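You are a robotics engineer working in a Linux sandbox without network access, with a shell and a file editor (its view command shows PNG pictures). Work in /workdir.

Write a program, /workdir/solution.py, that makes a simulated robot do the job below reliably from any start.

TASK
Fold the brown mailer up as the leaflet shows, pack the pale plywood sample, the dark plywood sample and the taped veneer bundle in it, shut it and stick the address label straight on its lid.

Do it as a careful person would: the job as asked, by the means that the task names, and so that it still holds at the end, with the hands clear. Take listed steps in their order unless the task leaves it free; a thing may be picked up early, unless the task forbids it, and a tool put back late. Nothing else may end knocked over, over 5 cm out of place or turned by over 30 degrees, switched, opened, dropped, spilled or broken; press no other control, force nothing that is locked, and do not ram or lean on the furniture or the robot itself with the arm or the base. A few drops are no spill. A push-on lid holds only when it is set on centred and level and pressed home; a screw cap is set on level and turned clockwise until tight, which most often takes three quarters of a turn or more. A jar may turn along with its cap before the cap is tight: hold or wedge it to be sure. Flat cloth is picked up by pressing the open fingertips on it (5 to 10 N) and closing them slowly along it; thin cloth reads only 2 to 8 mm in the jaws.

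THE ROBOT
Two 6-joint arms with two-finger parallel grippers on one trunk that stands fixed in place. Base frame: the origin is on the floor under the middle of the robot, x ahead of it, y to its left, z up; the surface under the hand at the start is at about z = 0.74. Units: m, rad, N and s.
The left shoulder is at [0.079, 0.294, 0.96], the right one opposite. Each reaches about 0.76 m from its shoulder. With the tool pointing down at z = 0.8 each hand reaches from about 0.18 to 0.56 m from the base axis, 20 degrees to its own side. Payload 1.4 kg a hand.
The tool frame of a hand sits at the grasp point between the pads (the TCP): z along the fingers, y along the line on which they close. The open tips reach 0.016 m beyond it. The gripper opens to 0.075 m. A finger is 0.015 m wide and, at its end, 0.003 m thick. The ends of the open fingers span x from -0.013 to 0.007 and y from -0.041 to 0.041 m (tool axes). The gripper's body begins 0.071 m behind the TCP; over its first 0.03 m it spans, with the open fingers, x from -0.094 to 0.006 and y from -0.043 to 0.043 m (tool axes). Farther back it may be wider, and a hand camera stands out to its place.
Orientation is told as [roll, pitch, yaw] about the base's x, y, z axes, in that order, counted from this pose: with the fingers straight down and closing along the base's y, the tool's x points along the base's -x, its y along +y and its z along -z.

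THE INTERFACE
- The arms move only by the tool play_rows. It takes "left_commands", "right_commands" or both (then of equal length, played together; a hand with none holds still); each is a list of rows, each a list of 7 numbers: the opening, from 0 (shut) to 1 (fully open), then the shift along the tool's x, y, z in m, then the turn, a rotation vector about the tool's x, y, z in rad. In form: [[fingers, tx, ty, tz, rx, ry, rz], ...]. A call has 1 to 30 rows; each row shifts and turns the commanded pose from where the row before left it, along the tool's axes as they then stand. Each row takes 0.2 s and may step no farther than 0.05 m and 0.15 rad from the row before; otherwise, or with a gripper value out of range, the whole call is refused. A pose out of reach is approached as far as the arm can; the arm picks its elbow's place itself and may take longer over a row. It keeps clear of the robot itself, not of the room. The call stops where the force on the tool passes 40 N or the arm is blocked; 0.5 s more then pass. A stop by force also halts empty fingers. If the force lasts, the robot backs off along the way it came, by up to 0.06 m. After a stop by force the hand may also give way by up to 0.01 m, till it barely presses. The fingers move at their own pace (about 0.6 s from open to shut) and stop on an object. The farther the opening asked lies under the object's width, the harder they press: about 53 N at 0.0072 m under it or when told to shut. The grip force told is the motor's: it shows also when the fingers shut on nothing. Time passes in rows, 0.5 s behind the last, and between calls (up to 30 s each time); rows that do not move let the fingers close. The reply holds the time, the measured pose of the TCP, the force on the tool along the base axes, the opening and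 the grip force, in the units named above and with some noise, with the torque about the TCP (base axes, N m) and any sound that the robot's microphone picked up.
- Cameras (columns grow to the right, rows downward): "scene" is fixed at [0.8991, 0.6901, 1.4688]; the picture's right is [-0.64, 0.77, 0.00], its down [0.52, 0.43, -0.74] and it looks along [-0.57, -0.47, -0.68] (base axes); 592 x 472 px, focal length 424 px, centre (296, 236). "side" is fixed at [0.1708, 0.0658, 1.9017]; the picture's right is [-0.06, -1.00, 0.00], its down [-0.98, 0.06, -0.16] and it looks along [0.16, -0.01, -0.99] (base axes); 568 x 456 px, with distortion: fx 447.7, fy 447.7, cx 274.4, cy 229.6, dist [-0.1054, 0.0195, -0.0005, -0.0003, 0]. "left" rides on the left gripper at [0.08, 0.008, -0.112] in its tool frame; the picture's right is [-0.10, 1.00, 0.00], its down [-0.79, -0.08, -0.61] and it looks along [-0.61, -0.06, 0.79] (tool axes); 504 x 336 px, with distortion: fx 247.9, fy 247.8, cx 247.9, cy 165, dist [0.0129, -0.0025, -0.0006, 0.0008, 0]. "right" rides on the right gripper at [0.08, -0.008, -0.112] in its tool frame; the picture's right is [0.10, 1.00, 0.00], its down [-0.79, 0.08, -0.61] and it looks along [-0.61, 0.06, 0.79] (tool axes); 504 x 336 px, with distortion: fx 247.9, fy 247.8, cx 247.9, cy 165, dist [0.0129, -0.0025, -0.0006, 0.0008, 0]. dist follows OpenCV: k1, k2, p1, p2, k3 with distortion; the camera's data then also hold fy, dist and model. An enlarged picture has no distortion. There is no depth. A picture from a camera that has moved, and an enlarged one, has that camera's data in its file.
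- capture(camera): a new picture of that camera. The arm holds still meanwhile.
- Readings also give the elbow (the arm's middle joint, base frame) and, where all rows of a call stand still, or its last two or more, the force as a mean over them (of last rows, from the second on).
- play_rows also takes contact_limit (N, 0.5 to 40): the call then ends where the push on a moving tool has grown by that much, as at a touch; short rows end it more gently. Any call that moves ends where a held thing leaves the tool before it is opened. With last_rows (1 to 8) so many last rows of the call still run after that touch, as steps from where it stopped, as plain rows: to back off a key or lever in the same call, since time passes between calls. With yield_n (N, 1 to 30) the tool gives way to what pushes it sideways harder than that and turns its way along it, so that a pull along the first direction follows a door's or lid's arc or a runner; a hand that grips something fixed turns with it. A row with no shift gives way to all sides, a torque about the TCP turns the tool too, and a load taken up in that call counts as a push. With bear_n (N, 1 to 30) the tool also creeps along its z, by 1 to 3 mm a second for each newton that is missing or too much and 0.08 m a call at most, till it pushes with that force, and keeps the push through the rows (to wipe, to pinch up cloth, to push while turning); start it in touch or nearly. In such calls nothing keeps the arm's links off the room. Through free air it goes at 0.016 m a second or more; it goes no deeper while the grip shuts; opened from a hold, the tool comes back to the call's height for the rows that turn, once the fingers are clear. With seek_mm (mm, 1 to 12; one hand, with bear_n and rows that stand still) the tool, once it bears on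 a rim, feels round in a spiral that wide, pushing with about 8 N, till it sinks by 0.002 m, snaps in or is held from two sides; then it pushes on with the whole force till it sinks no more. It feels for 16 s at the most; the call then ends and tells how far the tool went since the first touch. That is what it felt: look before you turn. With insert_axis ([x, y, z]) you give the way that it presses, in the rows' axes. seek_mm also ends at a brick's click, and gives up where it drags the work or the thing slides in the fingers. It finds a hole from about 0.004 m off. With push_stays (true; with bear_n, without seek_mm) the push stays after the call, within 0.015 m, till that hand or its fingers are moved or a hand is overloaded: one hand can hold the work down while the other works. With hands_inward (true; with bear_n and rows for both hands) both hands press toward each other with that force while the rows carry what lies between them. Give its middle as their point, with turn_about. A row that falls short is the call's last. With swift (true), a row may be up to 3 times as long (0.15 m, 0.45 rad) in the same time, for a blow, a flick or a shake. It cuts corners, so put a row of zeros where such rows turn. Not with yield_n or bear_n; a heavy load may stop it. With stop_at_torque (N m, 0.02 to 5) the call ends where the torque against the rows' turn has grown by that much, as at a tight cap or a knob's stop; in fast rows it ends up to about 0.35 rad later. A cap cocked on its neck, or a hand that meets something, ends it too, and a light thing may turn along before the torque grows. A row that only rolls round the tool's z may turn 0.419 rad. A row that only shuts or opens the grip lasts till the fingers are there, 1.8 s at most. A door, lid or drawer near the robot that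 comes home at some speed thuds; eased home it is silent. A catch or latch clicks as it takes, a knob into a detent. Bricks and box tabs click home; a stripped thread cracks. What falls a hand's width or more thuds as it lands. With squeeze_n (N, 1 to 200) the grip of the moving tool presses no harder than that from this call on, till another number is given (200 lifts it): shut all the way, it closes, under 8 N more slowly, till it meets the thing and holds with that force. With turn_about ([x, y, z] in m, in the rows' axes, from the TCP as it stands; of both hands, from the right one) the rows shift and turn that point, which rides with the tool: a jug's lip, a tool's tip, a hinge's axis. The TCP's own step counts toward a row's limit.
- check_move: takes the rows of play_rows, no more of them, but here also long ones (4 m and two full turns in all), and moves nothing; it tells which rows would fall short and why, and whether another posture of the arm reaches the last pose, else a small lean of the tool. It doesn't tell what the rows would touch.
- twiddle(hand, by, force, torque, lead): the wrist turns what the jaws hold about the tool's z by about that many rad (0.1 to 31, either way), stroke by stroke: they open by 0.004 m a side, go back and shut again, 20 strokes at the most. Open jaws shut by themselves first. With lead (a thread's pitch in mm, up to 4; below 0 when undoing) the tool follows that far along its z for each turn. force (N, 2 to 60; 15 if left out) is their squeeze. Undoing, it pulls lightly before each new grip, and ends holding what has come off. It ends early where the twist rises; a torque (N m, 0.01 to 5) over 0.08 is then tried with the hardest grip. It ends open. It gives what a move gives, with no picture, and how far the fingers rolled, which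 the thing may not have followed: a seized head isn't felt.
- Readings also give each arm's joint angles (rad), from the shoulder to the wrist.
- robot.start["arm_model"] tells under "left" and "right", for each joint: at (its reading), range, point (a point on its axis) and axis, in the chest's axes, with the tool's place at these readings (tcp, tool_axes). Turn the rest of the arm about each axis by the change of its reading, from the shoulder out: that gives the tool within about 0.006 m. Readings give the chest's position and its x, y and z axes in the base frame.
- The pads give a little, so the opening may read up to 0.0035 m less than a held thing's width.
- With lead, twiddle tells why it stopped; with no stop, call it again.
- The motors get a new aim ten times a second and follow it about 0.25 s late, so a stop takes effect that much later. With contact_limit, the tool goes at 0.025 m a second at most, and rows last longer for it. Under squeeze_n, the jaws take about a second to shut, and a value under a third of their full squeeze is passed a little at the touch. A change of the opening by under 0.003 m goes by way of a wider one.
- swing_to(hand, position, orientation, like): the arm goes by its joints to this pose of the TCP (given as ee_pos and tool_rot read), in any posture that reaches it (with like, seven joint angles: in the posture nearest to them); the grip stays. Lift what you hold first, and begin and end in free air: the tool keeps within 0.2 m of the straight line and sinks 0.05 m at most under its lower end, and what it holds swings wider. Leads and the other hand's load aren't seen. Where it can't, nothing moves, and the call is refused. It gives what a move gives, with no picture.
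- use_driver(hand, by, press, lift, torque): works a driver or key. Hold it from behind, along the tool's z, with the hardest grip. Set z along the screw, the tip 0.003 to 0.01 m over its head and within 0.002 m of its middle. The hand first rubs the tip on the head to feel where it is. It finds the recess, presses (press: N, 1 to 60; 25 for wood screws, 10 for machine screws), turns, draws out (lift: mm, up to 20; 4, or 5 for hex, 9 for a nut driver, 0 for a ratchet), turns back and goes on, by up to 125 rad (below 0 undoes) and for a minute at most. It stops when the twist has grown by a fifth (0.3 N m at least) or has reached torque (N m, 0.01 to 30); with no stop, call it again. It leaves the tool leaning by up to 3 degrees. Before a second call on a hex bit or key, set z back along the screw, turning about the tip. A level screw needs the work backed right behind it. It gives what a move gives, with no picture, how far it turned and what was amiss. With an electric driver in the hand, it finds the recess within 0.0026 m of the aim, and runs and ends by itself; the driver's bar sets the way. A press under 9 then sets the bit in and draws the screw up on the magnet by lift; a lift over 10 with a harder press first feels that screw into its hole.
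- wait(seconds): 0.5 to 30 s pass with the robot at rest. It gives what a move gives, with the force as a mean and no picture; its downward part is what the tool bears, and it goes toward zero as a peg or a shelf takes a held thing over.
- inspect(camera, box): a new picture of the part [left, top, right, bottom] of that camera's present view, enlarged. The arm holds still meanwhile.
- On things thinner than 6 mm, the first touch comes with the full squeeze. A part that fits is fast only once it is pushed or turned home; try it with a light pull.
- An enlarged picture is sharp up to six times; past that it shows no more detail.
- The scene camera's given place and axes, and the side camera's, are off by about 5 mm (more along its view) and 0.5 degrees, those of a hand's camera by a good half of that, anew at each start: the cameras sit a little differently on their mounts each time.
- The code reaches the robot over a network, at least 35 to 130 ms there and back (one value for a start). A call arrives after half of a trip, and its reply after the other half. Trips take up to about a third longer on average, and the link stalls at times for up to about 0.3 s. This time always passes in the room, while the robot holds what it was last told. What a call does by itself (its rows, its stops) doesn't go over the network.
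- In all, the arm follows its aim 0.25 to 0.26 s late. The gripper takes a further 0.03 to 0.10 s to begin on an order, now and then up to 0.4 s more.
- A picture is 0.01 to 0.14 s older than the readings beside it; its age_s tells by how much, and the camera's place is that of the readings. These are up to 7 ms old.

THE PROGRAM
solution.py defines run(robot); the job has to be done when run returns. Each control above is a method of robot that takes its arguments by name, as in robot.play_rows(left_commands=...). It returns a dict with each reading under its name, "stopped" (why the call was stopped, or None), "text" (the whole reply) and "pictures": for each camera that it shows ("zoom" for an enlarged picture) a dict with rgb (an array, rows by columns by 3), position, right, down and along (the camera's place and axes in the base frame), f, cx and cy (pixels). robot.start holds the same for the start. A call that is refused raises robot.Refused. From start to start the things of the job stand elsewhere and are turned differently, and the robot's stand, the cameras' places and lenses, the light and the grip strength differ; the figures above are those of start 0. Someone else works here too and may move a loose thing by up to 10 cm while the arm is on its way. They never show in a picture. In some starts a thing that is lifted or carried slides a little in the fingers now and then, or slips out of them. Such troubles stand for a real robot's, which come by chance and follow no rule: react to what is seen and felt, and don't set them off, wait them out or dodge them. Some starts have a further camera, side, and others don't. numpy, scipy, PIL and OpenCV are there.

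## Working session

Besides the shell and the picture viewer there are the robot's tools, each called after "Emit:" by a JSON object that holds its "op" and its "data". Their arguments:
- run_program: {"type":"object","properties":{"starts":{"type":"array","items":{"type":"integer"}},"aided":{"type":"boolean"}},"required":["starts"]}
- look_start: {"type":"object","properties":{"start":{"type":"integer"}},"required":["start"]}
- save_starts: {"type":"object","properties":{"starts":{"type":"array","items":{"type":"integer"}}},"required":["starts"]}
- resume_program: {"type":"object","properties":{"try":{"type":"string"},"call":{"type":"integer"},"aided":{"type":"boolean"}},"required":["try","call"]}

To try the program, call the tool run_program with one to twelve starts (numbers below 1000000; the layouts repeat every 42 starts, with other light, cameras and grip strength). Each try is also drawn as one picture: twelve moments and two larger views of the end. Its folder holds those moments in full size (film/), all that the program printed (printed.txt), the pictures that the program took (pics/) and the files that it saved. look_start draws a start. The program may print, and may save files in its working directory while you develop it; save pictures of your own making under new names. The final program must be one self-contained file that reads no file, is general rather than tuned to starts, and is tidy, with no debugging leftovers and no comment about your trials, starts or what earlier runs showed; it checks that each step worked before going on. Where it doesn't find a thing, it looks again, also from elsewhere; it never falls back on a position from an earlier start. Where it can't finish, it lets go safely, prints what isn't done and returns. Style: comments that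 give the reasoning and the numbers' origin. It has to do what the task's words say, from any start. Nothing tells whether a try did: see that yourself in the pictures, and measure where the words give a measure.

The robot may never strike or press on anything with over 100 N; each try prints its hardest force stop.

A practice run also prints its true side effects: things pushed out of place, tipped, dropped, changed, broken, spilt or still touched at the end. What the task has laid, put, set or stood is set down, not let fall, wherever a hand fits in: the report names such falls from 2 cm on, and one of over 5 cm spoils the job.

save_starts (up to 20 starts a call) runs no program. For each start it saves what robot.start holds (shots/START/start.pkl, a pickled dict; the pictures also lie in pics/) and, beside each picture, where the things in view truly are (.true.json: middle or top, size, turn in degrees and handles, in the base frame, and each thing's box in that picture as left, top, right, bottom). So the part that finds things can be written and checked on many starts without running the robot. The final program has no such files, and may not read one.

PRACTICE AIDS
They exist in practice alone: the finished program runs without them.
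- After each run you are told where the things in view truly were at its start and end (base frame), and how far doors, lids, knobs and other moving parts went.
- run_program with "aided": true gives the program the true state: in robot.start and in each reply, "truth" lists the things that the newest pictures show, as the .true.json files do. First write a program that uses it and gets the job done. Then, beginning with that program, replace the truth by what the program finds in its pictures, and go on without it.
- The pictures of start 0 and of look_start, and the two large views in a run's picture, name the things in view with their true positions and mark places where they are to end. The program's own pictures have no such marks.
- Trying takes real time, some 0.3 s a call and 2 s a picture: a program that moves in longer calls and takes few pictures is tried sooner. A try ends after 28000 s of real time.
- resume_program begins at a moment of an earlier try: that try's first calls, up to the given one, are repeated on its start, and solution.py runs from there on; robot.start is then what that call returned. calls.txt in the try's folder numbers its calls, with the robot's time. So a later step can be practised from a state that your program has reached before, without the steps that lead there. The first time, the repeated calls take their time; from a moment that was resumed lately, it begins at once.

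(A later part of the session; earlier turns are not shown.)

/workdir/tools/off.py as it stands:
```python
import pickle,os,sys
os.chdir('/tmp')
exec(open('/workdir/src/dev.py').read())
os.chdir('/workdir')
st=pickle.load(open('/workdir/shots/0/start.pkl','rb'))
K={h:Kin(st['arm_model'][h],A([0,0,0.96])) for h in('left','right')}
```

```bash
cd /workdir; awk '/STEP stick/{f=1} f' runs/072_start338/log.txt | cut -c1-230 | head -70; echo; echo ==== 347; awk '/STEP stick/{f=1} f' runs/072_start347/log.txt | cut -c1-230 | head -70
```

```text
STEP stick the label 1352.6
cost label 0
LABEL [ 536.6 -220.3  -80.8] 1.771474 0.9318181817970042
plan label 7.0 [-0.7  0.6 -0.4] [-0.5  0.5 -0.7] [ 0.4 -0.2 -0.9]
   !! stopped in row 7 (right hand): the force on the tool passed its limit at 40 N (the readings are from after the stop); the commanded pose is now the measured one
anchor 1364.2 [0. 0. 0. 0. 0. 0.] [0.1 0.  0.  0.  0.  0. ] 
anchor 1365.0 [0. 0. 0. 0. 0. 0.] [0. 0. 0. 0. 0. 0.] 
 1365.0 R[300 169 86] d[0 0 0] F[0 0 0] o28 box[-5 -1 1]0/0 
   q [ 22.  29. 111.   9. 107. -98.]
RETRY stopped
anchor 1371.7 [ 1.2 -0.1 -0.1 -0.8  0.7  0.8] [ 0.4 -0.1 -0.1 -0.4  0.5  0.1] 
   fit bw 5 [-1.1]
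ANG 1371.7 q0.92 [411.  98. -98.] fw=88 bw=85 l=97 tf=80  err[-0.1 -5.   0.4] 
STEP stick the label 1371.7
cost label 0
LABEL [ 536.5 -220.   -80.9] 1.7361028 0.9347826086753309
plan label 7.0 [-0.7  0.6 -0.4] [-0.5  0.5 -0.7] [ 0.4 -0.2 -0.9]
   !! stopped in row 8 (right hand): the force on the tool passed its limit at 40 N (the readings are from after the stop); the commanded pose is now the measured one
anchor 1383.0 [0. 0. 0. 0. 0. 0.] [ 0.1  0.1 -0.1  0.   0.   0. ] 
anchor 1383.8 [0. 0. 0. 0. 0. 0.] [ 0.   0.  -0.1 -0.1  0.1  0. ] 
 1383.8 R[305 172 88] d[0 1 1] F[1 0 1] o28 
   q [ 20.  27. 117.   0. 102. -97.]
RETRY stopped
   fit bw 3 [-1.2]
   fit l 3 [-0.8]
   fit bw 2 [-1.]
   fit l 2 [-2.3]
   fit l 3 [-0.8]
ANG 1390.2 q0.92 [411.  98. -98.] fw=88 bw=85 l=97 tf=80  err[ 0.  -5.1  0.4] 
STEP stick the label 1390.2
cost label 0
LABEL [ 536.6 -220.3  -80.8] 1.7530794 0.9302325581179016
plan label 7.0 [-0.7  0.6 -0.4] [-0.5  0.5 -0.7] [ 0.4 -0.2 -0.9]
   !! stopped in row 10 (right hand): the force on the tool passed its limit at 40 N (the readings are from after the stop); the commanded pose is now the measured one
anchor 1402.4 [0. 0. 0. 0. 0. 0.] [0.1 0.  0.  0.  0.  0. ] 
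anchor 1403.2 [0. 0. 0. 0. 0. 0.] [ 0.1  0.   0.  -0.2  0.   0. ] 
 1403.2 R[295 190 90] d[-1 0 1] F[1 0 1] o28 
   q [ 17.  27. 121. -13.  95. -96.]
RETRY stopped
   fit bw 4 [-1.1]
ANG 1410.0 q0.92 [411.  98. -98.] fw=88 bw=85 l=97 tf=80  err[-0.  -5.1  0.4] 
STEP stick the label 1410.0
cost label 0
LABEL [ 536.4 -220.4  -80.8] 1.7510438 0.9130434782410208
plan label 7.0 [-0.7  0.6 -0.4] [-0.5  0.5 -0.7] [ 0.4 -0.2 -0.9]
   !! stopped in row 10 (right hand): the force on the tool passed its limit at 40 N (the readings are from after the stop); the commanded pose is now the measured one
anchor 1421.5 [0. 0. 0. 0. 0. 0.] [0. 0. 0. 0. 0. 0.] 
anchor 1422.3 [0. 0. 0. 0. 0. 0.] [ 0.   0.   0.  -0.1  0.   0. ] 
 1422.3 R[297 188 91] d[0 0 0] F[0 -1 0] o29 
   q [ 18.  27. 121. -12.  96. -96.]
RETRY stopped
   fit bw 4 [-1.2]
   fit bw 3 [-1.]
   fit l 2 [-2.3]
   fit bw 2 [-1.1]
   fit l 2 [-2.3]
   fit bw 3 [-1.1]
   fit l 2 [-2.3]
ANG 1429.0 q0.92 [411.  98. -98.] fw=88 bw=85 l=97 tf=80  err[-0.1 -5.1  0.4] 
STEP stick the label 1429.0
cost label 0
LABEL [ 536.4 -220.3  -80.9] 1.7292035 0.9302325581179016
plan label 7.0 [-0.7  0.6 -0.4] [-0.5  0.5 -0.7] [ 0.4 -0.2 -0.9]
   !! stopped in row 10 (right hand): the force on the tool passed its limit at 40 N (the readings are from after the stop); the commanded pose is now the measured one
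anchor 1441.1 [0. 0. 0. 0. 0. 0.] [0.  0.  0.  0.  0.  0.1] 
anchor 1441.9 [0. 0. 0. 0. 0. 0.] [0. 0. 0. 0. 0. 0.] 
 1441.9 R[296 186 89] d[0 0 0] F[0 -1 -1] o28 
   q [ 18.  27. 120. -10.  96. -96.]
RETRY stopped
   fit bw 3 [-1.2]

==== 347
STEP stick the label 1435.8
cost label 0
LABEL [ 638.1 -295.9  -60.4] 1.5919445 0.8571428571224491
plan label 4.0 [-0.4  0.8 -0.4] [-0.2  0.8 -0.6] [ 0.2 -0.1 -1. ]
at 1451.4 R[355 92 76] d[1 0 1] F[-2 -2 2] o28 box[6 -9 1]-1/0 
held 1454.5 L[-370 11 300] d[0 0 -1] F[1 -1 -2] o74 R[354 95 82] d[0 4 7] F[0 0 1] 
peel 1457.8 R[350 100 138] d[0 0 -4] F[1 0 -1] 
hover 1461.5 R[22 -10 144] d[2 0 0] F[0 1 -1] 
SHEET [-2.5 -2.6 -1.6 -0.8 -1.3  0.1 10.1] 0.84
plan lay 3.7 7 [ 22.6 -21.4  69.6]
hover 1467.8 R[23 -9 140] d[0 -1 -3] F[1 -1 1] 
SHEET [-2.8  0.  -1.  -4.5 -1.5  0.5  5.5] 0.71
plan lay 5.0 2 [ 22.8 -24.   69.7]
arc 1479.1 R[23 -23 72] d[0 1 2] F[-1 0 2] box[6 -9 2]-1/0 
hold 1484.2 L[20 31 69] d[0 1 1] F[2 1 13] o40 box[6 -9 1]-1/0 
off 1489.2 R[22 -65 73] d[-1 -1 0] F[2 1 -2] o11 
off 1496.3 R[22 -68 111] d[-1 1 2] F[-1 1 -1] o40 
plan smooth 0.5346769270320635 right [ 0.1  0.2 -1. ]
   !! stopped in row 7 (right hand): the force on the tool passed its limit at 40 N (the readings are from after the stop); the commanded pose is now the measured one
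anchor 1504.6 [0. 0. 0. 0. 0. 0.] [0. 0. 0. 0. 0. 0.] 
anchor 1505.5 [0. 0. 0. 0. 0. 0.] [0. 0. 0. 0. 0. 0.] 
dab 1505.5 R[20 6 67] d[0 0 0] F[1 0 0] o44 
   q [36. 48. 71. 49. 97. 38.]
dab 1506.7 R[20 7 68] d[0 -1 1] F[0 0 11] o44 
dab 1509.8 R[22 -10 67] d[2 -1 0] F[0 2 11] o45 
dab 1513.0 R[22 -32 66] d[2 -3 -2] F[1 1 11] o44 
dab 1516.9 R[17 25 68] d[0 -1 1] F[0 2 12] o44 
dab 1520.2 R[19 46 68] d[-1 -1 1] F[0 -1 11] o44 
ONLID [-3.6 -0.6 -1.5] 0.7
ANG 1539.9 q0.92 [437.   7. -76.] fw=88 bw=84 l=98 tf=80  err[6.7 7.3 0.8] 
END None [1, 1, 1, 1, 1, 1, 1, 1, 1, 1, 1, 1, 1, 1, 1, 1, 1, 1, 1] 138
```

```bash
cd /workdir; cat src/lib.py
```

```text
import numpy as np, cv2, time, copy, pickle, os, re
from scipy.spatial.transform import Rotation as Rot
from functools import lru_cache
from scipy.sparse import coo_matrix
from scipy.sparse.csgraph import dijkstra
np.set_printoptions(precision=1,suppress=True,linewidth=200)
A=np.array; rad=np.radians; deg=np.degrees; norm=np.linalg.norm
START=int((os.path.basename(os.getcwd())+'start0').split('start')[1]); VAR=START//42
LOG=open('log.txt','w'); REC=open('rec.pkl','wb')
def log(*a): print(*a,file=LOG,flush=True)
def unit(v): v=A(v,float); return v/norm(v)
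def expm(v): return cv2.Rodrigues(A(v,float))[0]
def logm(R): return Rot.from_matrix(R).as_rotvec()
def rot(ax,d): return expm(unit(ax)*rad(d))
def frame(z,x):
    z=unit(z); x=unit(A(x,float)-z*(z@A(x,float))); return np.stack([x,np.cross(z,x),z],1)
def dirv(tilt,az): return A([np.sin(rad(tilt))*np.cos(rad(az)),np.sin(rad(tilt))*np.sin(rad(az)),-np.cos(rad(tilt))])
def aim(tilt,az,roll=0):
    """tool pointing toward az, tilt from straight down; roll 0 has the camera underneath/behind, +90 on the left of the pointing way"""
    return frame(dirv(tilt,az),dirv(tilt-90,az))@rot(Z,roll)
X,Y,Z=np.eye(3)
TIP=A([2.,0,15]); KJ=A([80,80,80,10,10,10.]); DEAD=rad([.24,.68,.42,.3,.4,.4]); TABLE=740.; GIVE=A([.001,.001,.0008,.006,.006,.006])
LIM=A([[-2.583,3.019],[-1.536,2.059],[.035,3.054],[-1.536,1.536],[.035,3.107],[-2.059,2.059]])
LEFT,RIGHT=-1,1; NAME={LEFT:'left',RIGHT:'right'}
L1,L2,L3,KINK,WRIST=264.,252.3,73.5,.2405,A([44.,0,167.])
class Short(Exception): pass
class Blocked(Short): pass
class Stopped(Blocked): pass
def fk(h,q):
    """place and axes of the tool, and a point on each joint's axis and that axis, for joint angles q[...,6]"""
    q1,q2,q3,q4,q5,q6=np.moveaxis(q[...,None],-2,0); sin,cos=np.sin,np.cos
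    er=X*cos(h*q1)+Y*sin(h*q1); et=Y*cos(h*q1)-X*sin(h*q1); d=lambda a:er*sin(a)+Z*cos(a); ph=q2+q3+q4
    p0=A([60,-300*h,960.])+0*er; p1=p0+20*er; p2=p1+L1*d(q2); p3=p2+L2*d(q2+q3-KINK); w=p3+L3*d(ph)
    x=d(ph+np.pi/2); y=et*sin(q5)-h*d(ph)*cos(q5); z=h*et*cos(q5)+d(ph)*sin(q5)
    R=np.stack([x*cos(q6)+h*y*sin(q6),y*cos(q6)-h*x*sin(q6),z],-1)
    return w+R@WRIST,R,np.stack([p0,p1,p2,p3,w,w],-2),np.stack([h*Z+0*er,et,et,et,h*x,h*z],-2)
def ik(h,p,R):
    """joint angles for poses p[...,3], R[...,3,3] and the least distance to a joint's end (below 0: out of reach)"""
    w=p-R@WRIST-[60,-300*h,960]; az=np.arctan2(w[...,1],w[...,0]); er=np.stack([np.cos(az),np.sin(az),0*az],-1); et=np.cross(Z,er)
    dot=lambda a,b:(a*b).sum(-1); x,z=R[...,0],R[...,2]
    be=np.arcsin(np.clip(dot(z,et),-1,1)); ph=np.arctan2(dot(z,er),z[...,2])%(2*np.pi)
    n=-er*np.cos(ph)[...,None]+Z*np.sin(ph)[...,None]; ro=np.arctan2(dot(x,np.cross(n,z)),-dot(x,n))
    r=dot(w,er)-20-L3*np.sin(ph); u=w[...,2]-L3*np.cos(ph); c=(r*r+u*u-L1*L1-L2*L2)/(2*L1*L2); e=np.arccos(np.clip(c,-1,1))
    q2=np.arctan2(r,u)-np.arctan2(L2*np.sin(e),L1+L2*np.cos(e)); q=np.stack([h*az,q2,e+KINK,ph-q2-e-KINK,np.pi/2-h*be,h*ro],-1)
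    return q,np.minimum(np.minimum(q-LIM[:,0],LIM[:,1]-q).min(-1),2*(.97-c))
class G:
    """goal of a hand: tool point pt at p with axes R (box frame), opening g in mm, pressing with F"""
    def __init__(s,p,R,g=0,F=(0,0,0),pt=TIP): s.p=A(p,float); s.R=R; s.g=g; s.F=A(F,float); s.pt=A(pt,float)
    def but(s,**k):
        d=dict(p=s.p,R=s.R,g=s.g,F=s.F,pt=s.pt); d.update(k); return G(**d)
    def by(s,*d,**k): return s.but(p=s.p+A(d),**k)
    def side(s,h):
        if h==RIGHT: return s
        m=A([-1,1,1]); t=A([1,-1,1]); return G(s.p*m,m[:,None]*s.R*t,s.g,s.F*m,s.pt*t)
def mount(h): return frame([-.609,h*.0597,.791],[h*.0975,.9952,0]),A([80,-8.*h,-111.6])
def weight(O,W,hand):
    """torque of the arm's own weight about each joint, N m"""
    c=A([O[0],(O[1]+O[2])/2,(O[2]+O[3])/2,O[4],O[4],hand]); m=A([0,1.2,1,.5,0,.9])*.00981
    M=np.cumsum(m[::-1])[::-1]; lever=np.cumsum((c*m[:,None])[::-1],0)[::-1]-O*M[:,None]
    return lever[:,0]*W[:,1]-lever[:,1]*W[:,0]
# spread of the hidden errors: joint zeros, joint give per N m, joint play, link lengths, base tilt, base shift, camera turn, camera shift
SPREAD=np.r_[rad([2,1.5,1.5,2.5,1.5,4]),0,.001,.001,.005,.005,0,rad([.06]*6),[2]*5,rad([.5,.5]),12,12,4,rad([.25]*3),3,3,3]
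USUAL=np.r_[[0]*6,0,.0009,.0005,.005,.005,0,rad([-.13,-.04,-.01,0,-.07,-.04]),[0]*16]
def true_pose(h,q,play,cal):
    p,R,O,W=fk(h,q); p,R,O,W=fk(h,q+cal[:6]+cal[6:12]*weight(O,W,p+R@[-44,0,-90.])+cal[12:18]*play/DEAD)
    d=O[1:5]-O[:4]; p=p+cal[18:22]@(d/norm(d,axis=1)[:,None])+cal[22]*W[1]; Q=expm([cal[23],cal[24],0])
    return O[0]+Q@(p-O[0])+cal[25:28],Q@R
def true_camera(h,q,play,cal):
    p,R=true_pose(h,q,play,cal); Rm,pm=mount(h); return R@expm(cal[28:31])@Rm,p+R@(pm+cal[31:34])
class Arm:
    def __init__(s,h,start): s.h=h; s.cal=USUAL.copy(); s.doubt=np.eye(len(USUAL)); s.read(start); s.g=s.opening; s.rest(); s.astray=False
    def pose(s,q): return true_pose(s.h,q,s.play,s.cal)
    def solve(s,p,R,q):
        """joint readings that truly put the tool at p, R; q is a posture near by"""
        for _ in range(2):
            pt,Rt=s.pose(q); pn,Rn,_,_=fk(s.h,q); q,m=ik(s.h,p+pn-pt,R@Rt.T@Rn)
        return q,m
    def read(s,l):
        n=NAME[s.h]; s.qm=np.delete(A(l[n+'_joint angles']),2); s.opening=l[n+'_opening']*1000; s.force=A(l[n+'_force']); s.grip=l[n+'_grasp_force']
    def rest(s): s.q=s.qm.copy(); s.qc=s.qm.copy(); s.F=np.zeros(3); s.play=np.zeros(6); s.bend=np.zeros(6); s.trim=np.zeros(6); s.pt=TIP
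    def state(s): return {k:getattr(s,k) for k in('q','qc','F','play','bend','trim','pt','g','cal')}
class Rig:
    def __init__(s,robot):
        s.r=robot; s.last=robot.start; s.arm={h:Arm(h,robot.start) for h in NAME}; s.th={}; s.ang={k:0 for k in UNKNOWNS[3:]}; s.held={}; s.nz=0; s.clicks=0
        s.cams=dict(robot.start['pictures']); s.blocks={}; s.things={}; s.packed={}; s.latched=set(); s.shun={}; s.fixed={c:np.zeros(6) for c in('scene','side') if c in s.cams}
        s.real=dict(s.ang); s.known=dict(s.ang); s.label=None; s.laid=False; s.askew=None; s.pushes=0
        s.truth()
    def truth(s):
        for t in s.last.get('truth',[]):
            s.th[t['name']]=t
            if t['name']=='brown mailer': s.real['tilt']=float(t['tilt']*(t['tilt']>2))
            if 'now' in t: s.real[''.join(w[0] for w in t['name'].split()[2:])]=t['now']
    def box(s):
        m=s.th['brown mailer']; s.set(m['centre'][0]*1000,m['centre'][1]*1000,(m['yaw']+270)%360-270)
    def set(s,x,y,yaw): s.c=A([x,y,TABLE]); s.yaw=yaw; s.M=rot(Z,yaw)
    def into(s,g,pose):
        """a goal given in the frame of a thing at this pose, in the mailer's frame"""
        M=s.M.T@rot(Z,pose[2]); return g.but(p=s.M.T@([*pose[:2],TABLE]-s.c)+M@g.p,R=M@g.R,F=M@g.F)
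    def world(s,x,y,yaw): return (*(s.c+s.M@[x,y,0])[:2],s.yaw+yaw)
    def at(s,h,pt=TIP):
        p,R=s.arm[h].pose(s.arm[h].qm-s.arm[h].bend); return s.M.T@(p+R@pt-s.c)
    def axes(s,h): return s.M.T@s.arm[h].pose(s.arm[h].qm-s.arm[h].bend)[1]
    def goal(s,h,pt=TIP):
        a=s.arm[h]; p,R=a.pose(a.q); return G(s.M.T@(p+R@pt-s.c),s.M.T@R,a.g,s.M.T@a.F,pt)
    def need(s,h):
        """the further force that would bring the tool point to its goal"""
        a=s.arm[h]; p,R,O,W=fk(h,a.q); J=np.cross(W,p+R@a.pt-O); C=J.T@(J/KJ[:,None])/1000+1.5*np.eye(3)
        return s.M.T@np.linalg.solve(C,s.M@(s.goal(h,a.pt).p-s.at(h,a.pt)))
    def go(s,T,v=40,tag='',hold=0,w=0.12,rows=1,tries=1,**k):
        T={h:(g if isinstance(g,list) else [g]) for h,g in T.items()}
        seq={h:[] for h in T}; cur={h:s.arm[h].state() for h in T}
        for i in range(max(map(len,T.values()))):
            n=rows; leg={}
            for h,gs in T.items():
                g=gs[min(i,len(gs)-1)]; c=cur[h]; p,R=s.arm[h].pose(c['q']); p=p+R@g.pt
                dp=s.c+s.M@g.p-p; dr=logm(R.T@s.M@g.R); dF=s.M@g.F-c['F']; leg[h]=(g,p,R,dp,dr,dF,c['F'],c['g'],c['pt'])
                n=max(n,int(np.ceil(max(norm(dp)/v,norm(dr)/w,norm(dF)/5)-1e-3)))
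            for h,(g,p,R,dp,dr,dF,F0,g0,pt0) in leg.items():
                for j in range(1,n+1):
                    u=j/n; c=cur[h]; Q=R@expm(dr*u); P=p+dp*u; q,m=s.arm[h].solve(P-Q@g.pt,Q,c['q'])
                    if m<-.03: raise Short(f'{tag} {h} ik {deg(m):.0f} leg {i} {deg(q).round()}')
                    pn,Rn,O,W=fk(h,q); F=F0+dF*u; play=np.clip(c['play']+2*(q-c['q']),-DEAD,DEAD)
                    J=np.cross(W,pn+Rn@(pt0+(g.pt-pt0)*u)-O); tau=J@F/1000; tau*=min(1,92/(norm(tau*(1/KJ+GIVE)@J)+1e-6))
                    qc=np.clip(q+play+c['trim']+tau*(1/KJ+GIVE),LIM[:,0]+.01,LIM[:,1]-.01)
                    cur[h]=dict(q=q,bend=tau*GIVE,trim=c['trim'],qc=qc,F=F,play=play,pt=g.pt,g=g0+(g.g-g0)*u); seq[h].append(cur[h])
        for h in seq: seq[h]+=[seq[h][-1]]*hold
        others={h:s.goal(h,a.pt) for h,a in s.arm.items() if h not in T and a.F.any()}
        try: s.play(seq,tag,**k)
        except Stopped:
            tries+=.75*(tries>0 and 'left the tool' in s.last['text'])
            if tries<1: raise
            if others: s.go(others,tries=.9)
            left={h:g[int(np.argmin([norm(e.p-s.at(h,e.pt)) for e in g])):] for h,g in T.items()}; s.go(left,v=v*.7,tag=tag,hold=hold,w=w,tries=tries-1,**k)
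    def exact(s,h,g,within=1.2,**k):
        """goes to a goal in free air and takes out what the joints' friction leaves"""
        s.go({h:g},**k); a=s.arm[h]
        for _ in range(4):
            if max(norm(s.at(h,pt)-s.goal(h,pt).p) for pt in(TIP+Y*a.g/2,TIP-Y*a.g/2))<within: break
            e=np.clip(a.q-a.qm,-.02,.02); s.play({h:[dict(a.state(),trim=a.trim+e,qc=a.qc+e)]},'')
    def grip(s,h,g,hold=1,**k):
        a=s.arm[h]; s.go({h:s.goal(h,a.pt).but(g=g)},hold=hold,**k)
    def joints(s,Q,g=None,tag=''):
        seq={}
        for h,way in Q.items():
            a=s.arm[h]; q0,play=a.q,a.play; seq[h]=[]
            for q in np.atleast_2d(way):
                play=np.clip(play+2*(q-q0),-DEAD,DEAD); n=int(np.ceil(np.abs(q-q0).max()/.1))
                seq[h]+=[dict(q=v,qc=v+play,F=np.zeros(3),play=play,bend=np.zeros(6),trim=np.zeros(6),pt=TIP,g=a.g if g is None else g) for v in np.linspace(q0,q,n+1)[1:]]; q0=q
        n=max(map(len,seq.values()))
        if n: s.play({h:v+v[-1:]*(n-len(v)) for h,v in seq.items() if v},tag)
    def anchor(s,h):
        """rows are relative; after one that fell short, a swing to the present pose makes the commanded pose known again"""
        a=s.arm[h]; p,R,_,_=fk(h,a.qc); before=a.qm-a.qc
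        try: s.last={**s.last,**s.r.swing_to(hand=NAME[h],position=list(p/1000),orientation=list(Rot.from_matrix(R@np.diag([-1,1,-1])).as_euler('xyz')),like=list(np.insert(a.qc,2,0)))}
        except s.r.Refused as e: a.read(s.last); a.rest(); a.astray=True; return log('anchor refused',e)
        a.read(s.last); a.astray=False; log('anchor',s.last['t'],deg(before),deg(a.qm-a.qc),s.last['stopped'] or '')
    def balls(s,h): a=s.arm[h]; return balls(h,a.q+a.cal[:6],a.g)+a.cal[25:28].astype(np.float32)
    def play(s,seq,tag,**k):
        T=seq; h=list(T)[0]
        steps=[]; first=prev={h:s.arm[h].state() for h in T}
        for i in range(len(seq[h])):
            ends={h:(fk(h,prev[h]['qc']),fk(h,seq[h][i]['qc'])) for h in T}
            n=int(np.ceil(max(max(norm(b[0]-a[0])/48,norm(logm(a[1].T@b[1]))/.145,1e-3) for a,b in ends.values())))
            for j in range(1,n+1): steps.append({h:dict(seq[h][i],qc=prev[h]['qc']+(seq[h][i]['qc']-prev[h]['qc'])*j/n) for h in T})
            prev={h:seq[h][i] for h in T}
        for i in range(0,len(steps),30):
            kw={NAME[h]+'_commands':[] for h in T}
            for st in steps[i:i+30]:
                for h,c in st.items():
                    a=s.arm[h]; p,R,_,_=fk(h,a.qc); p1,R1,_,_=fk(h,c['qc']); a.__dict__.update(c)
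                    kw[NAME[h]+'_commands'].append([float(np.clip(c['g']/75,0,1)),*(R.T@(p1-p)/1000),*logm(R.T@R1)])
            s.last=s.r.play_rows(**kw,**k); s.truth()
            for a in s.arm.values(): a.read(s.last)
            extra=[l for l in s.last['text'].split('\n') if len(l)>100 or not l.startswith(('t:','left_','right_','chest','left joints','right joints','stops so far'))]
            if extra: log('   !!',' | '.join(extra)[:400])
            reset=any('commanded pose is now' in l for l in extra)
            text=s.last['text']; s.clicks+='click' in text
            if reset:
                for h in s.arm: s.arm[h].rest(); s.anchor(h)
                s.last['text']=text
            pickle.dump((tag,{**{h:a.state() for h,a in s.arm.items()},'th':s.th,'ang':s.real,'box':(*s.c[:2],s.yaw)},{a:b for a,b in s.last.items() if a!='pictures'}),REC); REC.flush()
            if reset: s.show(tag,T); log('   q',deg(s.arm[h].qm).round()); raise Stopped('stopped')
            short=re.findall(r'(left|right) hand out of reach.*?row (\d+).*?short by ([\d.]+) m',s.last['text'])
            if short:
                k=i+min(int(row) for _,row,_ in short)-1
                for h in T:
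                    a=s.arm[h]; a.__dict__.update(steps[k]); before=steps[k-1][h] if k else first[h]; lack=max([float(m)*1000 for n,_,m in short if n==NAME[h]],default=0)
                    a.qc=a.qc+(before['qc']-a.qc)*min(1,lack/(norm(fk(h,a.qc)[0]-fk(h,before['qc'])[0])+1e-6)); a.astray=a.astray or lack>0
                s.show(tag,T)
                if all(norm(s.arm[h].F)>3 for h in T): return
                for h in T:
                    if s.arm[h].astray: s.arm[h].rest(); s.anchor(h)
                raise Blocked('short')
        if tag: s.show(tag,T)
    def show(s,tag='',T=(LEFT,RIGHT)):
        o=f"{tag} {s.last['t']}"; f=lambda v:' '.join(f'{x:.0f}' for x in v)
        for h in T:
            a=s.arm[h]; t=s.at(h,a.pt)
            o+=f" {NAME[h][0].upper()}[{f(t)}] d[{f(t-s.goal(h,a.pt).p)}] F[{f(s.M.T@a.force)}]"+(f" o{a.opening:.0f}" if a.opening>.5 else '')
        if 'brown mailer' in s.th:
            m=s.th['brown mailer']; t=f" box[{f(s.M.T@(A(m['centre'])*1000-s.c))}]{m['yaw']-s.yaw:.0f}/{m['tilt']}".replace('-0','0')
            if t!=getattr(s,'bt',''): o+=t
            s.bt=t
        old=getattr(s,'shown',{}); log(o.replace('-0','0'),' '.join(f'{k}={v:.0f}' for k,v in sorted(s.real.items()) if abs(v-old.get(k,0))>1.9))
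        s.shown={k:(v if abs(v-old.get(k,0))>1.9 else old.get(k,0)) for k,v in s.real.items()}
```

```bash
cd /workdir; cat src/plan.py; ls runs/072_start338/film; ls runs/072_start338/pics | tail -20
```

```text
# ---- room for the hands ----
def half_planes(poly):
    hull=cv2.convexHull(A(poly,np.float32))[:,0]; d=np.roll(hull,-1,0)-hull; n=d[:,::-1]*[1,-1]/norm(d,axis=1)[:,None]
    return n.astype(np.float32),(n*hull).sum(1).astype(np.float32)
SIDES={n:half_planes(p[3]) for n,p in PANELS.items()}
# a finger as balls: x, z, radius (half its thickness there)
FINGER=A([(x,z,r) for z,r,xs in((6,2,(5,-9)),(-4,2.7,(4,-7,-16)),(-14,3.7,(3,-10,-22)),(-27,6.3,(1,-14,-28)),(-41,9.5,(-2,-20,-36)),(-55,11.5,(-5,-28,-52,-76))) for x in xs])
BODY=A([(x,y,-76,14) for x in(-80,-56,-32,-8) for y in(-31,0,31)]+[(-44,0,z,32) for z in(-108,-140,-172)]+[(82,0,-114,22),(50,0,-121,12),(20,0,-125,12)],float)
FOREARM=np.linspace(0,1,6)[:,None]; MOTOR=A([[45],[68]]); UPPER=A([[.5],[.75]])
RADIUS=np.r_[FINGER[:,2],FINGER[:,2],BODY[:,3],[34]*len(MOTOR),[38]*(len(FOREARM)+len(UPPER))].astype(np.float32)
BEHIND=TIP[2]-np.r_[FINGER[:,1],FINGER[:,1],BODY[:,2],[-180]*len(MOTOR),[-250]*(len(FOREARM)+len(UPPER))]
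WANT=np.clip(.11*BEHIND,1,20).astype(np.float32)
BULK=BEHIND>50
def balls(h,q,opening):
    p,R,O,W=fk(h,q); f=np.vstack([np.c_[FINGER[:,0],s*(opening/2+FINGER[:,2]),FINGER[:,1]] for s in(1,-1)]+[BODY[:,:3]])
    return np.concatenate([p[...,None,:]+f@np.swapaxes(R,-1,-2),O[...,4:5,:]-h*MOTOR*W[...,4:5,:],O[...,2:3,:]+FOREARM*(O[...,3:4,:]-O[...,2:3,:]),O[...,1:2,:]+UPPER*(O[...,2:3,:]-O[...,1:2,:])],-2).astype(np.float32)
class Block:
    def __init__(s,centre,yaw,half): s.c=A(centre,np.float32); s.R=rot(Z,yaw).astype(np.float32); s.half=A(half,np.float32)
    def away(s,P): return norm(np.maximum(np.abs((P-s.c)@s.R)-s.half,0),axis=-1)
CHEST=Block([0,0,885],0,[180,420,60])
def off_chest(h,q,opening):
    """the hand's clearance from the chest, as a share of what is wanted. The robot guards that by its own readings, so q is as read"""
    return ((CHEST.away(balls(h,q,opening))-RADIUS)/WANT)[...,BEHIND<200].min(-1)
def room(b,B,ang,touch=(),detail=False,metric=False):
    """the least clearance of each set of balls B, as a share of what is wanted; the finger ends may touch the panels in touch"""
    gaps={'table':B[...,2]-TABLE,**{n:k.away(B) for n,k in b.blocks.items()}}; P=B.reshape(-1,3).T
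    for n,(R,t) in fold(ang).items():
        side,reach=SIDES[n]; W=b.M@R@np.c_[np.r_[side.T,[0*reach]],Z]; d=W.T.astype(np.float32)@P-((b.c+b.M@t)@W+[*reach,1.5]).astype(np.float32)[:,None]
        gaps[n]=(np.sqrt(np.maximum(d[:-1].max(0),0)**2+d[-1]**2)-1.5).reshape(B.shape[:-1])
    for n in gaps.keys()&touch: gaps[n][...,BEHIND<touch[n]]=999
    if metric: return np.minimum.reduce(list(gaps.values())).min(-1)
    if detail: return {n:(round(float(((g-RADIUS)/WANT).min()),1),int(BEHIND[((g-RADIUS)/WANT).argmin()])) for n,g in gaps.items() if ((g-RADIUS)/WANT).min()<1}
    return ((np.minimum.reduce(list(gaps.values()))-RADIUS)/WANT).min(-1)
def apart(B,C,part=BULK):
    """the gap between each arm B[k] and the other arm C"""
    if not B.size: return np.zeros(B.shape[:-2])
    B=B[...,part,:]; C=C[part]; d=(B*B).sum(-1)[...,None]+(C*C).sum(-1)-2*B@C.T
    return (np.sqrt(np.maximum(d,0))-RADIUS[part,None]-RADIUS[part]).min((-1,-2))
def cramp(share): return np.where(share<.3,np.inf,4*np.maximum(1.3-share,0)**2)
def crowd(gap): return np.where(gap<25,np.inf,(np.maximum(70-gap,0)/25)**2)
def rate(b,h,p,R,opening,ang,touch=(),pt=TIP):
    """joint angles, balls and cost of poses with the tool point pt at p; the cost is infinite where the arm can't be"""
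    R=b.M@R; q,m=ik(h,b.c+p@b.M.T-R@pt-b.arm[h].cal[25:28],R); qr=q-b.arm[h].cal[:6]; m=deg(np.minimum(np.minimum(qr-LIM[:,0],LIM[:,1]-qr).min(-1),m+.05))
    ok=m>4; B=np.zeros((len(q),len(RADIUS),3),np.float32); cost=np.full(len(q),np.inf)
    if ok.any(): B[ok]=balls(h,q[ok],opening)+b.arm[h].cal[25:28].astype(np.float32); cost[ok]=cramp(room(b,B[ok],ang,touch))+(np.maximum(18-m[ok],0)/10)**2
    near=(cost<np.inf)&(B[:,BEHIND<200,0].min(-1,initial=999)<250)
    if near.any(): cost[near]+=cramp(off_chest(h,qr[near],opening))
    return q,B,cost
POSES=A([aim(t,az,r) for t in range(0,85,12) for az in np.arange(0,360,360/max(1,round(30*np.sin(rad(t))))) for r in range(0,360,15)])
class Stage:
    """a place of the finger tips, the creases' angles at that moment, and how much of the fingers may touch which panels"""
    fresh=False
    def __init__(s,p,ang,touch=(),opening=0,like=None): s.p=A(p,float); s.ang=ang; s.touch=touch; s.opening=opening; s.like=like
    def place(s,R): return s.p+0*R[:,0],s.like(R) if s.like else np.zeros(len(R))
END=A([(x,y*r,z,r) for x,z,r in [(5,13.5,1.4),(-2,13.5,1.4),*FINGER[:14]] for y in(1,-1)],np.float32)
class Contact(Stage):
    """the shut fingers lie against the outer face of panel n at its point x, y, or gap short of it, with their tip or else their flank"""
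    def __init__(s,n,x,y,ang,gap=0,also=(),most=13):
        s.R,t=fold(ang)[n]; s.at=A([x,y,0]); s.n=s.R[:,2]; s.gap=gap; s.most=most
        Stage.__init__(s,s.R@s.at+t,ang,{k:60 for k in(n,*also)})
    def off(s,R):
        L=(s.at+(END[:,:3]-TIP)@np.swapaxes(s.R.T@R,1,2)).astype(np.float32).reshape(-1,3); r=np.tile(END[:,3],len(R))
        over=np.any([(SIDES[k][0]@L[:,:2].T-SIDES[k][1][:,None]).max(0)<r for k in s.touch],0)
        return np.where(over,L[:,2]+r,0).reshape(len(R),-1).max(1,initial=0)
    def place(s,R): off=s.off(R); return s.p-(off+s.gap)[:,None]*s.n,np.where(off<s.most,(np.maximum(off-4,0)/(.3*s.most))**2,np.inf)
class Posed(Stage):
    """a stage of a few fixed ways of doing a step; goals has one goal for each way"""
    def __init__(s,goals,ang,touch=(),like=0): s.goals=goals; s.p=goals[0].p; s.ang=ang; s.touch=touch; s.opening=goals[0].g; s.like=like
def choices(b,h,stages):
    """for each stage the goals that this hand can take, their balls and cost, and the cost of coming from each goal of the stage before"""
    out=[]; before=None
    for s in stages:
        if isinstance(s,Posed): R=A([g.R for g in s.goals]); p=A([g.p+g.R@(TIP-g.pt) for g in s.goals]); like=s.like+np.zeros(len(R))
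        else: R=POSES[ik(h,b.c+b.M@s.p-b.M@POSES@TIP,b.M@POSES)[1]>0]; p,like=s.place(R) if len(R) else(R[:,0],A([]))
        k=np.flatnonzero(like<np.inf); q,B,c=rate(b,h,p[k],R[k],s.opening,s.ang,s.touch); c+=like[k]; keep=np.argsort(c)[:min(400,(c<np.inf).sum())]
        if not len(keep): return None
        k,q=k[keep],q[keep]; goals=[s.goals[i] if isinstance(s,Posed) else G(p[i],R[i],s.opening) for i in k]; step=None
        if s.fresh and before: step=np.zeros((len(before[0]),len(k)))
        elif before:
            turn=deg(np.arccos(np.clip((before[1].reshape(-1,9)@R[k].reshape(-1,9).T-1)/2,-1,1)))
            step=np.where(before[0][:,None]==k,0,np.inf) if isinstance(s,Posed) else np.where(turn<33,turn/30+(turn/25)**2,np.inf)
            swing=np.abs(before[2][:,None]-q[:,3:]).max(-1); step+=np.where(swing<1.2,(np.maximum(swing-.4,0)/.25)**2,np.inf)
        out.append((goals,B[keep],c[keep],step)); before=k,R[k],q[:,3:]
    return out
def chain(options,other=None,held=99):
    """the cheapest way through the stages (Viterbi): its cost and the goal at each"""
    total=None; back=[]
    for i,(_,B,c,step) in enumerate(options):
        if step is not None: t=total[:,None]+step; back.append(t.argmin(0)); c=c+t.min(0)
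        if other is not None and i<held: ok=c<np.inf; c=c.copy(); c[ok]+=crowd(apart(B[ok],other))
        total=c
    way=[total.argmin()]
    for j in back[::-1]: way.append(j[way[-1]])
    return total.min(),[o[0][i] for o,i in zip(options,way[::-1])]
SPOTS=A([(x,y,4.5) for x in(-66,-44,-22,0,22,44,66) for y in(-44,-22,0,22,33,44)])
LEAN=A([aim(t,az,r) for t in(0,14,26,36,46,52) for az in range(0,360,15) for r in(0,180) if t or not r]); LEANS={o:LEAN for o in(40,56,72)}
def holders(b,h,stages,near,most=40):
    """ways for a hand to press on the base through these stages, the better and unlike ones first"""
    found=[]; angs=list({str(s.ang):s.ang for s in stages}.values()); angs.sort(key=lambda a:-sum(a.values())); angs.append({n:a+20*(n[1:] in('fe','be') and a>45) for n,a in angs[0].items()}); tips=A([b.c+b.M@s.p for s in stages],np.float32)
    for o,R in LEANS.items():
        p=np.repeat(SPOTS,len(R),0); R=np.tile(R,(len(SPOTS),1,1)); q,B,c=rate(b,h,p,R,o,angs[0],{'base':20}); worst=np.zeros(len(c))
        c+=near(p,o)+(1+R[:,2,2])*8; ok=np.flatnonzero(c<np.inf)
        c[ok]+=(np.maximum(110-(norm(B[ok][:,BULK,None]-tips,axis=-1).min(-1)-RADIUS[BULK]).min(-1),0)/25)**2; ok=ok[np.argsort(c[ok])[:500]]
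        for ang in angs: worst[ok]=np.maximum(worst[ok],cramp(room(b,B[ok],ang,{'base':20})))
        found+=[(c[i]+2*worst[i],G(p[i],R[i],o),B[i]) for i in ok if worst[i]<np.inf]
    out=[]
    for f in sorted(found,key=lambda f:f[0]):
        if all(np.abs(f[2]-e[2])[BEHIND<200].max()>45 for e in out): out.append(f)
        if len(out)==most: break
    return out
class Handle:
    """a grip from above on the front wall or a back ear, by which that wall is set to the angles up"""
    def __init__(s,n,up,x,y,beta,cam): s.n,s.up,s.x,s.y,s.beta,s.cam=n,up,x,y,beta,cam; s.wall='fw' if n=='fw' else 'bw'
    def __repr__(s): return f'{s.n}/{s.x},{s.y}/{s.beta}/{s.cam}'
    def goal(s,ang,o=0,back=0,F=(0,0,0)):
        k=-1 if s.n=='fw' else 1; R,t=fold(ang)[s.n]; Q=rot(R[:,2],np.sign(s.x)*s.beta)@frame(-k*R[:,1],s.cam*R[:,0])
        g=G(R@[s.x,k*s.y,1.5]+t-back*Q[:,2],Q,o,F); g.handle=s; return g
    def states(s,ang):
        """the creases' angles on the way up"""
        steps=int(abs(s.up[s.wall]-ang[s.wall])/18)+1
        return [bent(ang,**{k:ang[k]+(a-ang[k])*i/steps for k,a in s.up.items()}) for i in range(steps+1)]
    def eased(s,ang):
        """the angles through which the wall is let back to where it will rest"""
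        top=bent(ang,**s.up)
        if s.n=='fw': return [bent(top,fw=min(top['fw'],max(ang['fw'],87)))]*3
        return [bent(top,bw=a) for a in np.linspace(top['bw'],max(ang['bw'],sprung(top['bw'])),3)]
    def path(s,ang,o=3):
        """pairs of goal and angles: above the grip, at it, up with the wall, and away again"""
        A0,*rest=s.states(ang)
        return [(s.goal(A0,28,d),A0) for d in(55,0)]+[(s.goal(e,o),e) for e in rest]+[(s.goal(e,28,55),e) for e in s.eased(ang)[::2]]
def handle_stages(ang,n,up):
    if n=='fw': spots=[(x,98,abs(x)/40-.8) for x in(-62,-32,32,62)]; betas=range(-50,51,10); upright=0
    else: s=1 if n[0]=='r' else -1; spots=[(s*132,98,0),(s*142,96,.2),(s*143,83,.5)]; upright=(ang['bw']+up['bw'])/2-90; betas=range(-130,31,5)
    ways,like=zip(*[(Handle(n,up,x,y,beta,cam),k+((beta-upright)/40)**2) for x,y,k in spots for beta in betas for cam in(1,-1) if abs(beta-upright)<60]); paths=[w.path(ang) for w in ways]
    return [Posed([p[i][0] for p in paths],e,{n:60},A(like)/len(paths[0])) for i,(_,e) in enumerate(paths[0])]
def handles(b,h,stages,n,up,most=30):
    """ways for a hand to hold the mailer from above by its front wall or a back ear, through these stages"""
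    own=handle_stages(b.ang,n,up); rated=[rate(b,h,A([g.p for g in s.goals]),A([g.R for g in s.goals]),s.opening,s.ang,s.touch) for s in own]
    B=rated[-3][1]; c=rated[-3][2].copy(); worst=np.max([r[2] for r in rated],0); ok=np.flatnonzero(worst<np.inf)
    if not len(ok): return []
    for ang in {str(s.ang):s.ang for s in stages}.values(): c[ok]=np.maximum(c[ok],cramp(room(b,B[ok],bent(ang,**up),{n:60})))
    c+=worst+own[0].like*len(own)
    return [(c[i],own[-3].goals[i],B[i]) for i in np.argsort(c)[:most] if c[i]<np.inf]
def by_front(angle): return 'fw',{'fw':angle,'tilt':0}
def by_ear(n,angle=90): return n,{'bw':angle,n:88}
def team(b,stages,near,best=(np.inf,),held=99):
    """which hand works and in what poses, and how the other holds the base down"""
    for h in NAME:
        options=choices(b,h,stages)
        if not options: continue
        alone=chain(options)[0]
        if alone>=best[0]: continue
        for c,g,B in holders(b,-h,stages[:held],near) if callable(near) else handles(b,-h,stages,*near):
            if c+alone>=best[0]: break
            total,Rs=chain(options,B,held)
            if c+total<best[0]: best=c+total,h,g,stages,Rs
    return best
def travel(b,h,g,opening=None,load=0):
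    """takes a hand to a goal in free air: straight by the joints if that is clear, else by way of one or two other postures"""
    a=b.arm[h]; R=b.M@g.R if isinstance(g,G) else None; o=a.g if opening is None else opening; rng=np.random.default_rng(0)
    q1=g if R is None else a.solve(b.c+b.M@g.p-R@g.pt,R,ik(h,b.c+b.M@g.p-R@g.pt,R)[0])[0]; other=b.balls(-h)
    def free(Q):
        B=balls(h,Q+a.cal[:6],max(o,a.g))+a.cal[25:28].astype(np.float32); share=np.minimum.reduce([room(b,B,b.ang),off_chest(h,Q,max(o,a.g)),(apart(B,other,BEHIND>15)-10)/45])
        if load:
            p,R,_,_=fk(h,Q+a.cal[:6]); L=(p+R@TIP+a.cal[25:28]).astype(np.float32)[...,None,:]+0*B; share=np.minimum(share,(room(b,L,b.ang,metric=True)-load)/10)
        return share
    ends=free(A([a.q,q1])); u=np.linspace(0,1,17)[1:-1,None,None]
    def clear(q0,q1,s0,s1):
        far=want*2.5*np.abs(q1-q0).max(-1); need=np.minimum(np.minimum(s0-.1+u[...,0]*far,s1-.1+(1-u[...,0])*far),want)
        return (free(q0+u*(q1-q0))>=need).all(0)
    d=lambda p,q:norm(p-q,axis=-1); way=None
    for want in(1.6,1.1,.7):
        if clear(a.q[None],q1[None],*ends)[0]: way=[q1]; break
        V=np.clip(a.q+rng.random((500,1))*(q1-a.q)+rng.normal(0,1,(500,6))*rng.uniform(.1,.7,(500,1))-[0,.2,.2,0,0,0],LIM[:,0]+.1,LIM[:,1]-.1)
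        V=V[free(V)>want][:160]; first=clear(a.q,V,ends[0],2); last=clear(V,q1,2,ends[1])
        pairs=sorted((d(a.q,V[i])+d(V[i],V[j])+d(V[j],q1)+.3*(i!=j),i,j) for i in np.flatnonzero(first) for j in np.flatnonzero(last))
        way=next(([V[i],V[j],q1] for _,i,j in pairs[:150] if i==j or clear(V[i][None],V[j][None],2,2)[0]),None)
        if way: break
    else: raise Blocked(f'no way {NAME[h]} {ends} {first.sum()} {last.sum()}')
    b.joints({h:way},o)
    if a.astray or np.abs(a.qm-a.q).max()>.025: b.anchor(h)
00_0s.png
01_54s.png
02_98s.png
03_150s.png
04_216s.png
05_370s.png
06_524s.png
07_760s.png
08_891s.png
09_1048s.png
10_1213s.png
11_1468s.png
831_right.json
831_right.png
838_zoom.json
838_zoom.png
839_zoom.json
839_zoom.png
840_zoom.json
840_zoom.png
841_zoom.json
841_zoom.png
843_right.json
843_right.png
850_zoom.json
850_zoom.png
851_zoom.json
851_zoom.png
852_zoom.json
852_zoom.png
853_zoom.json
853_zoom.png
```

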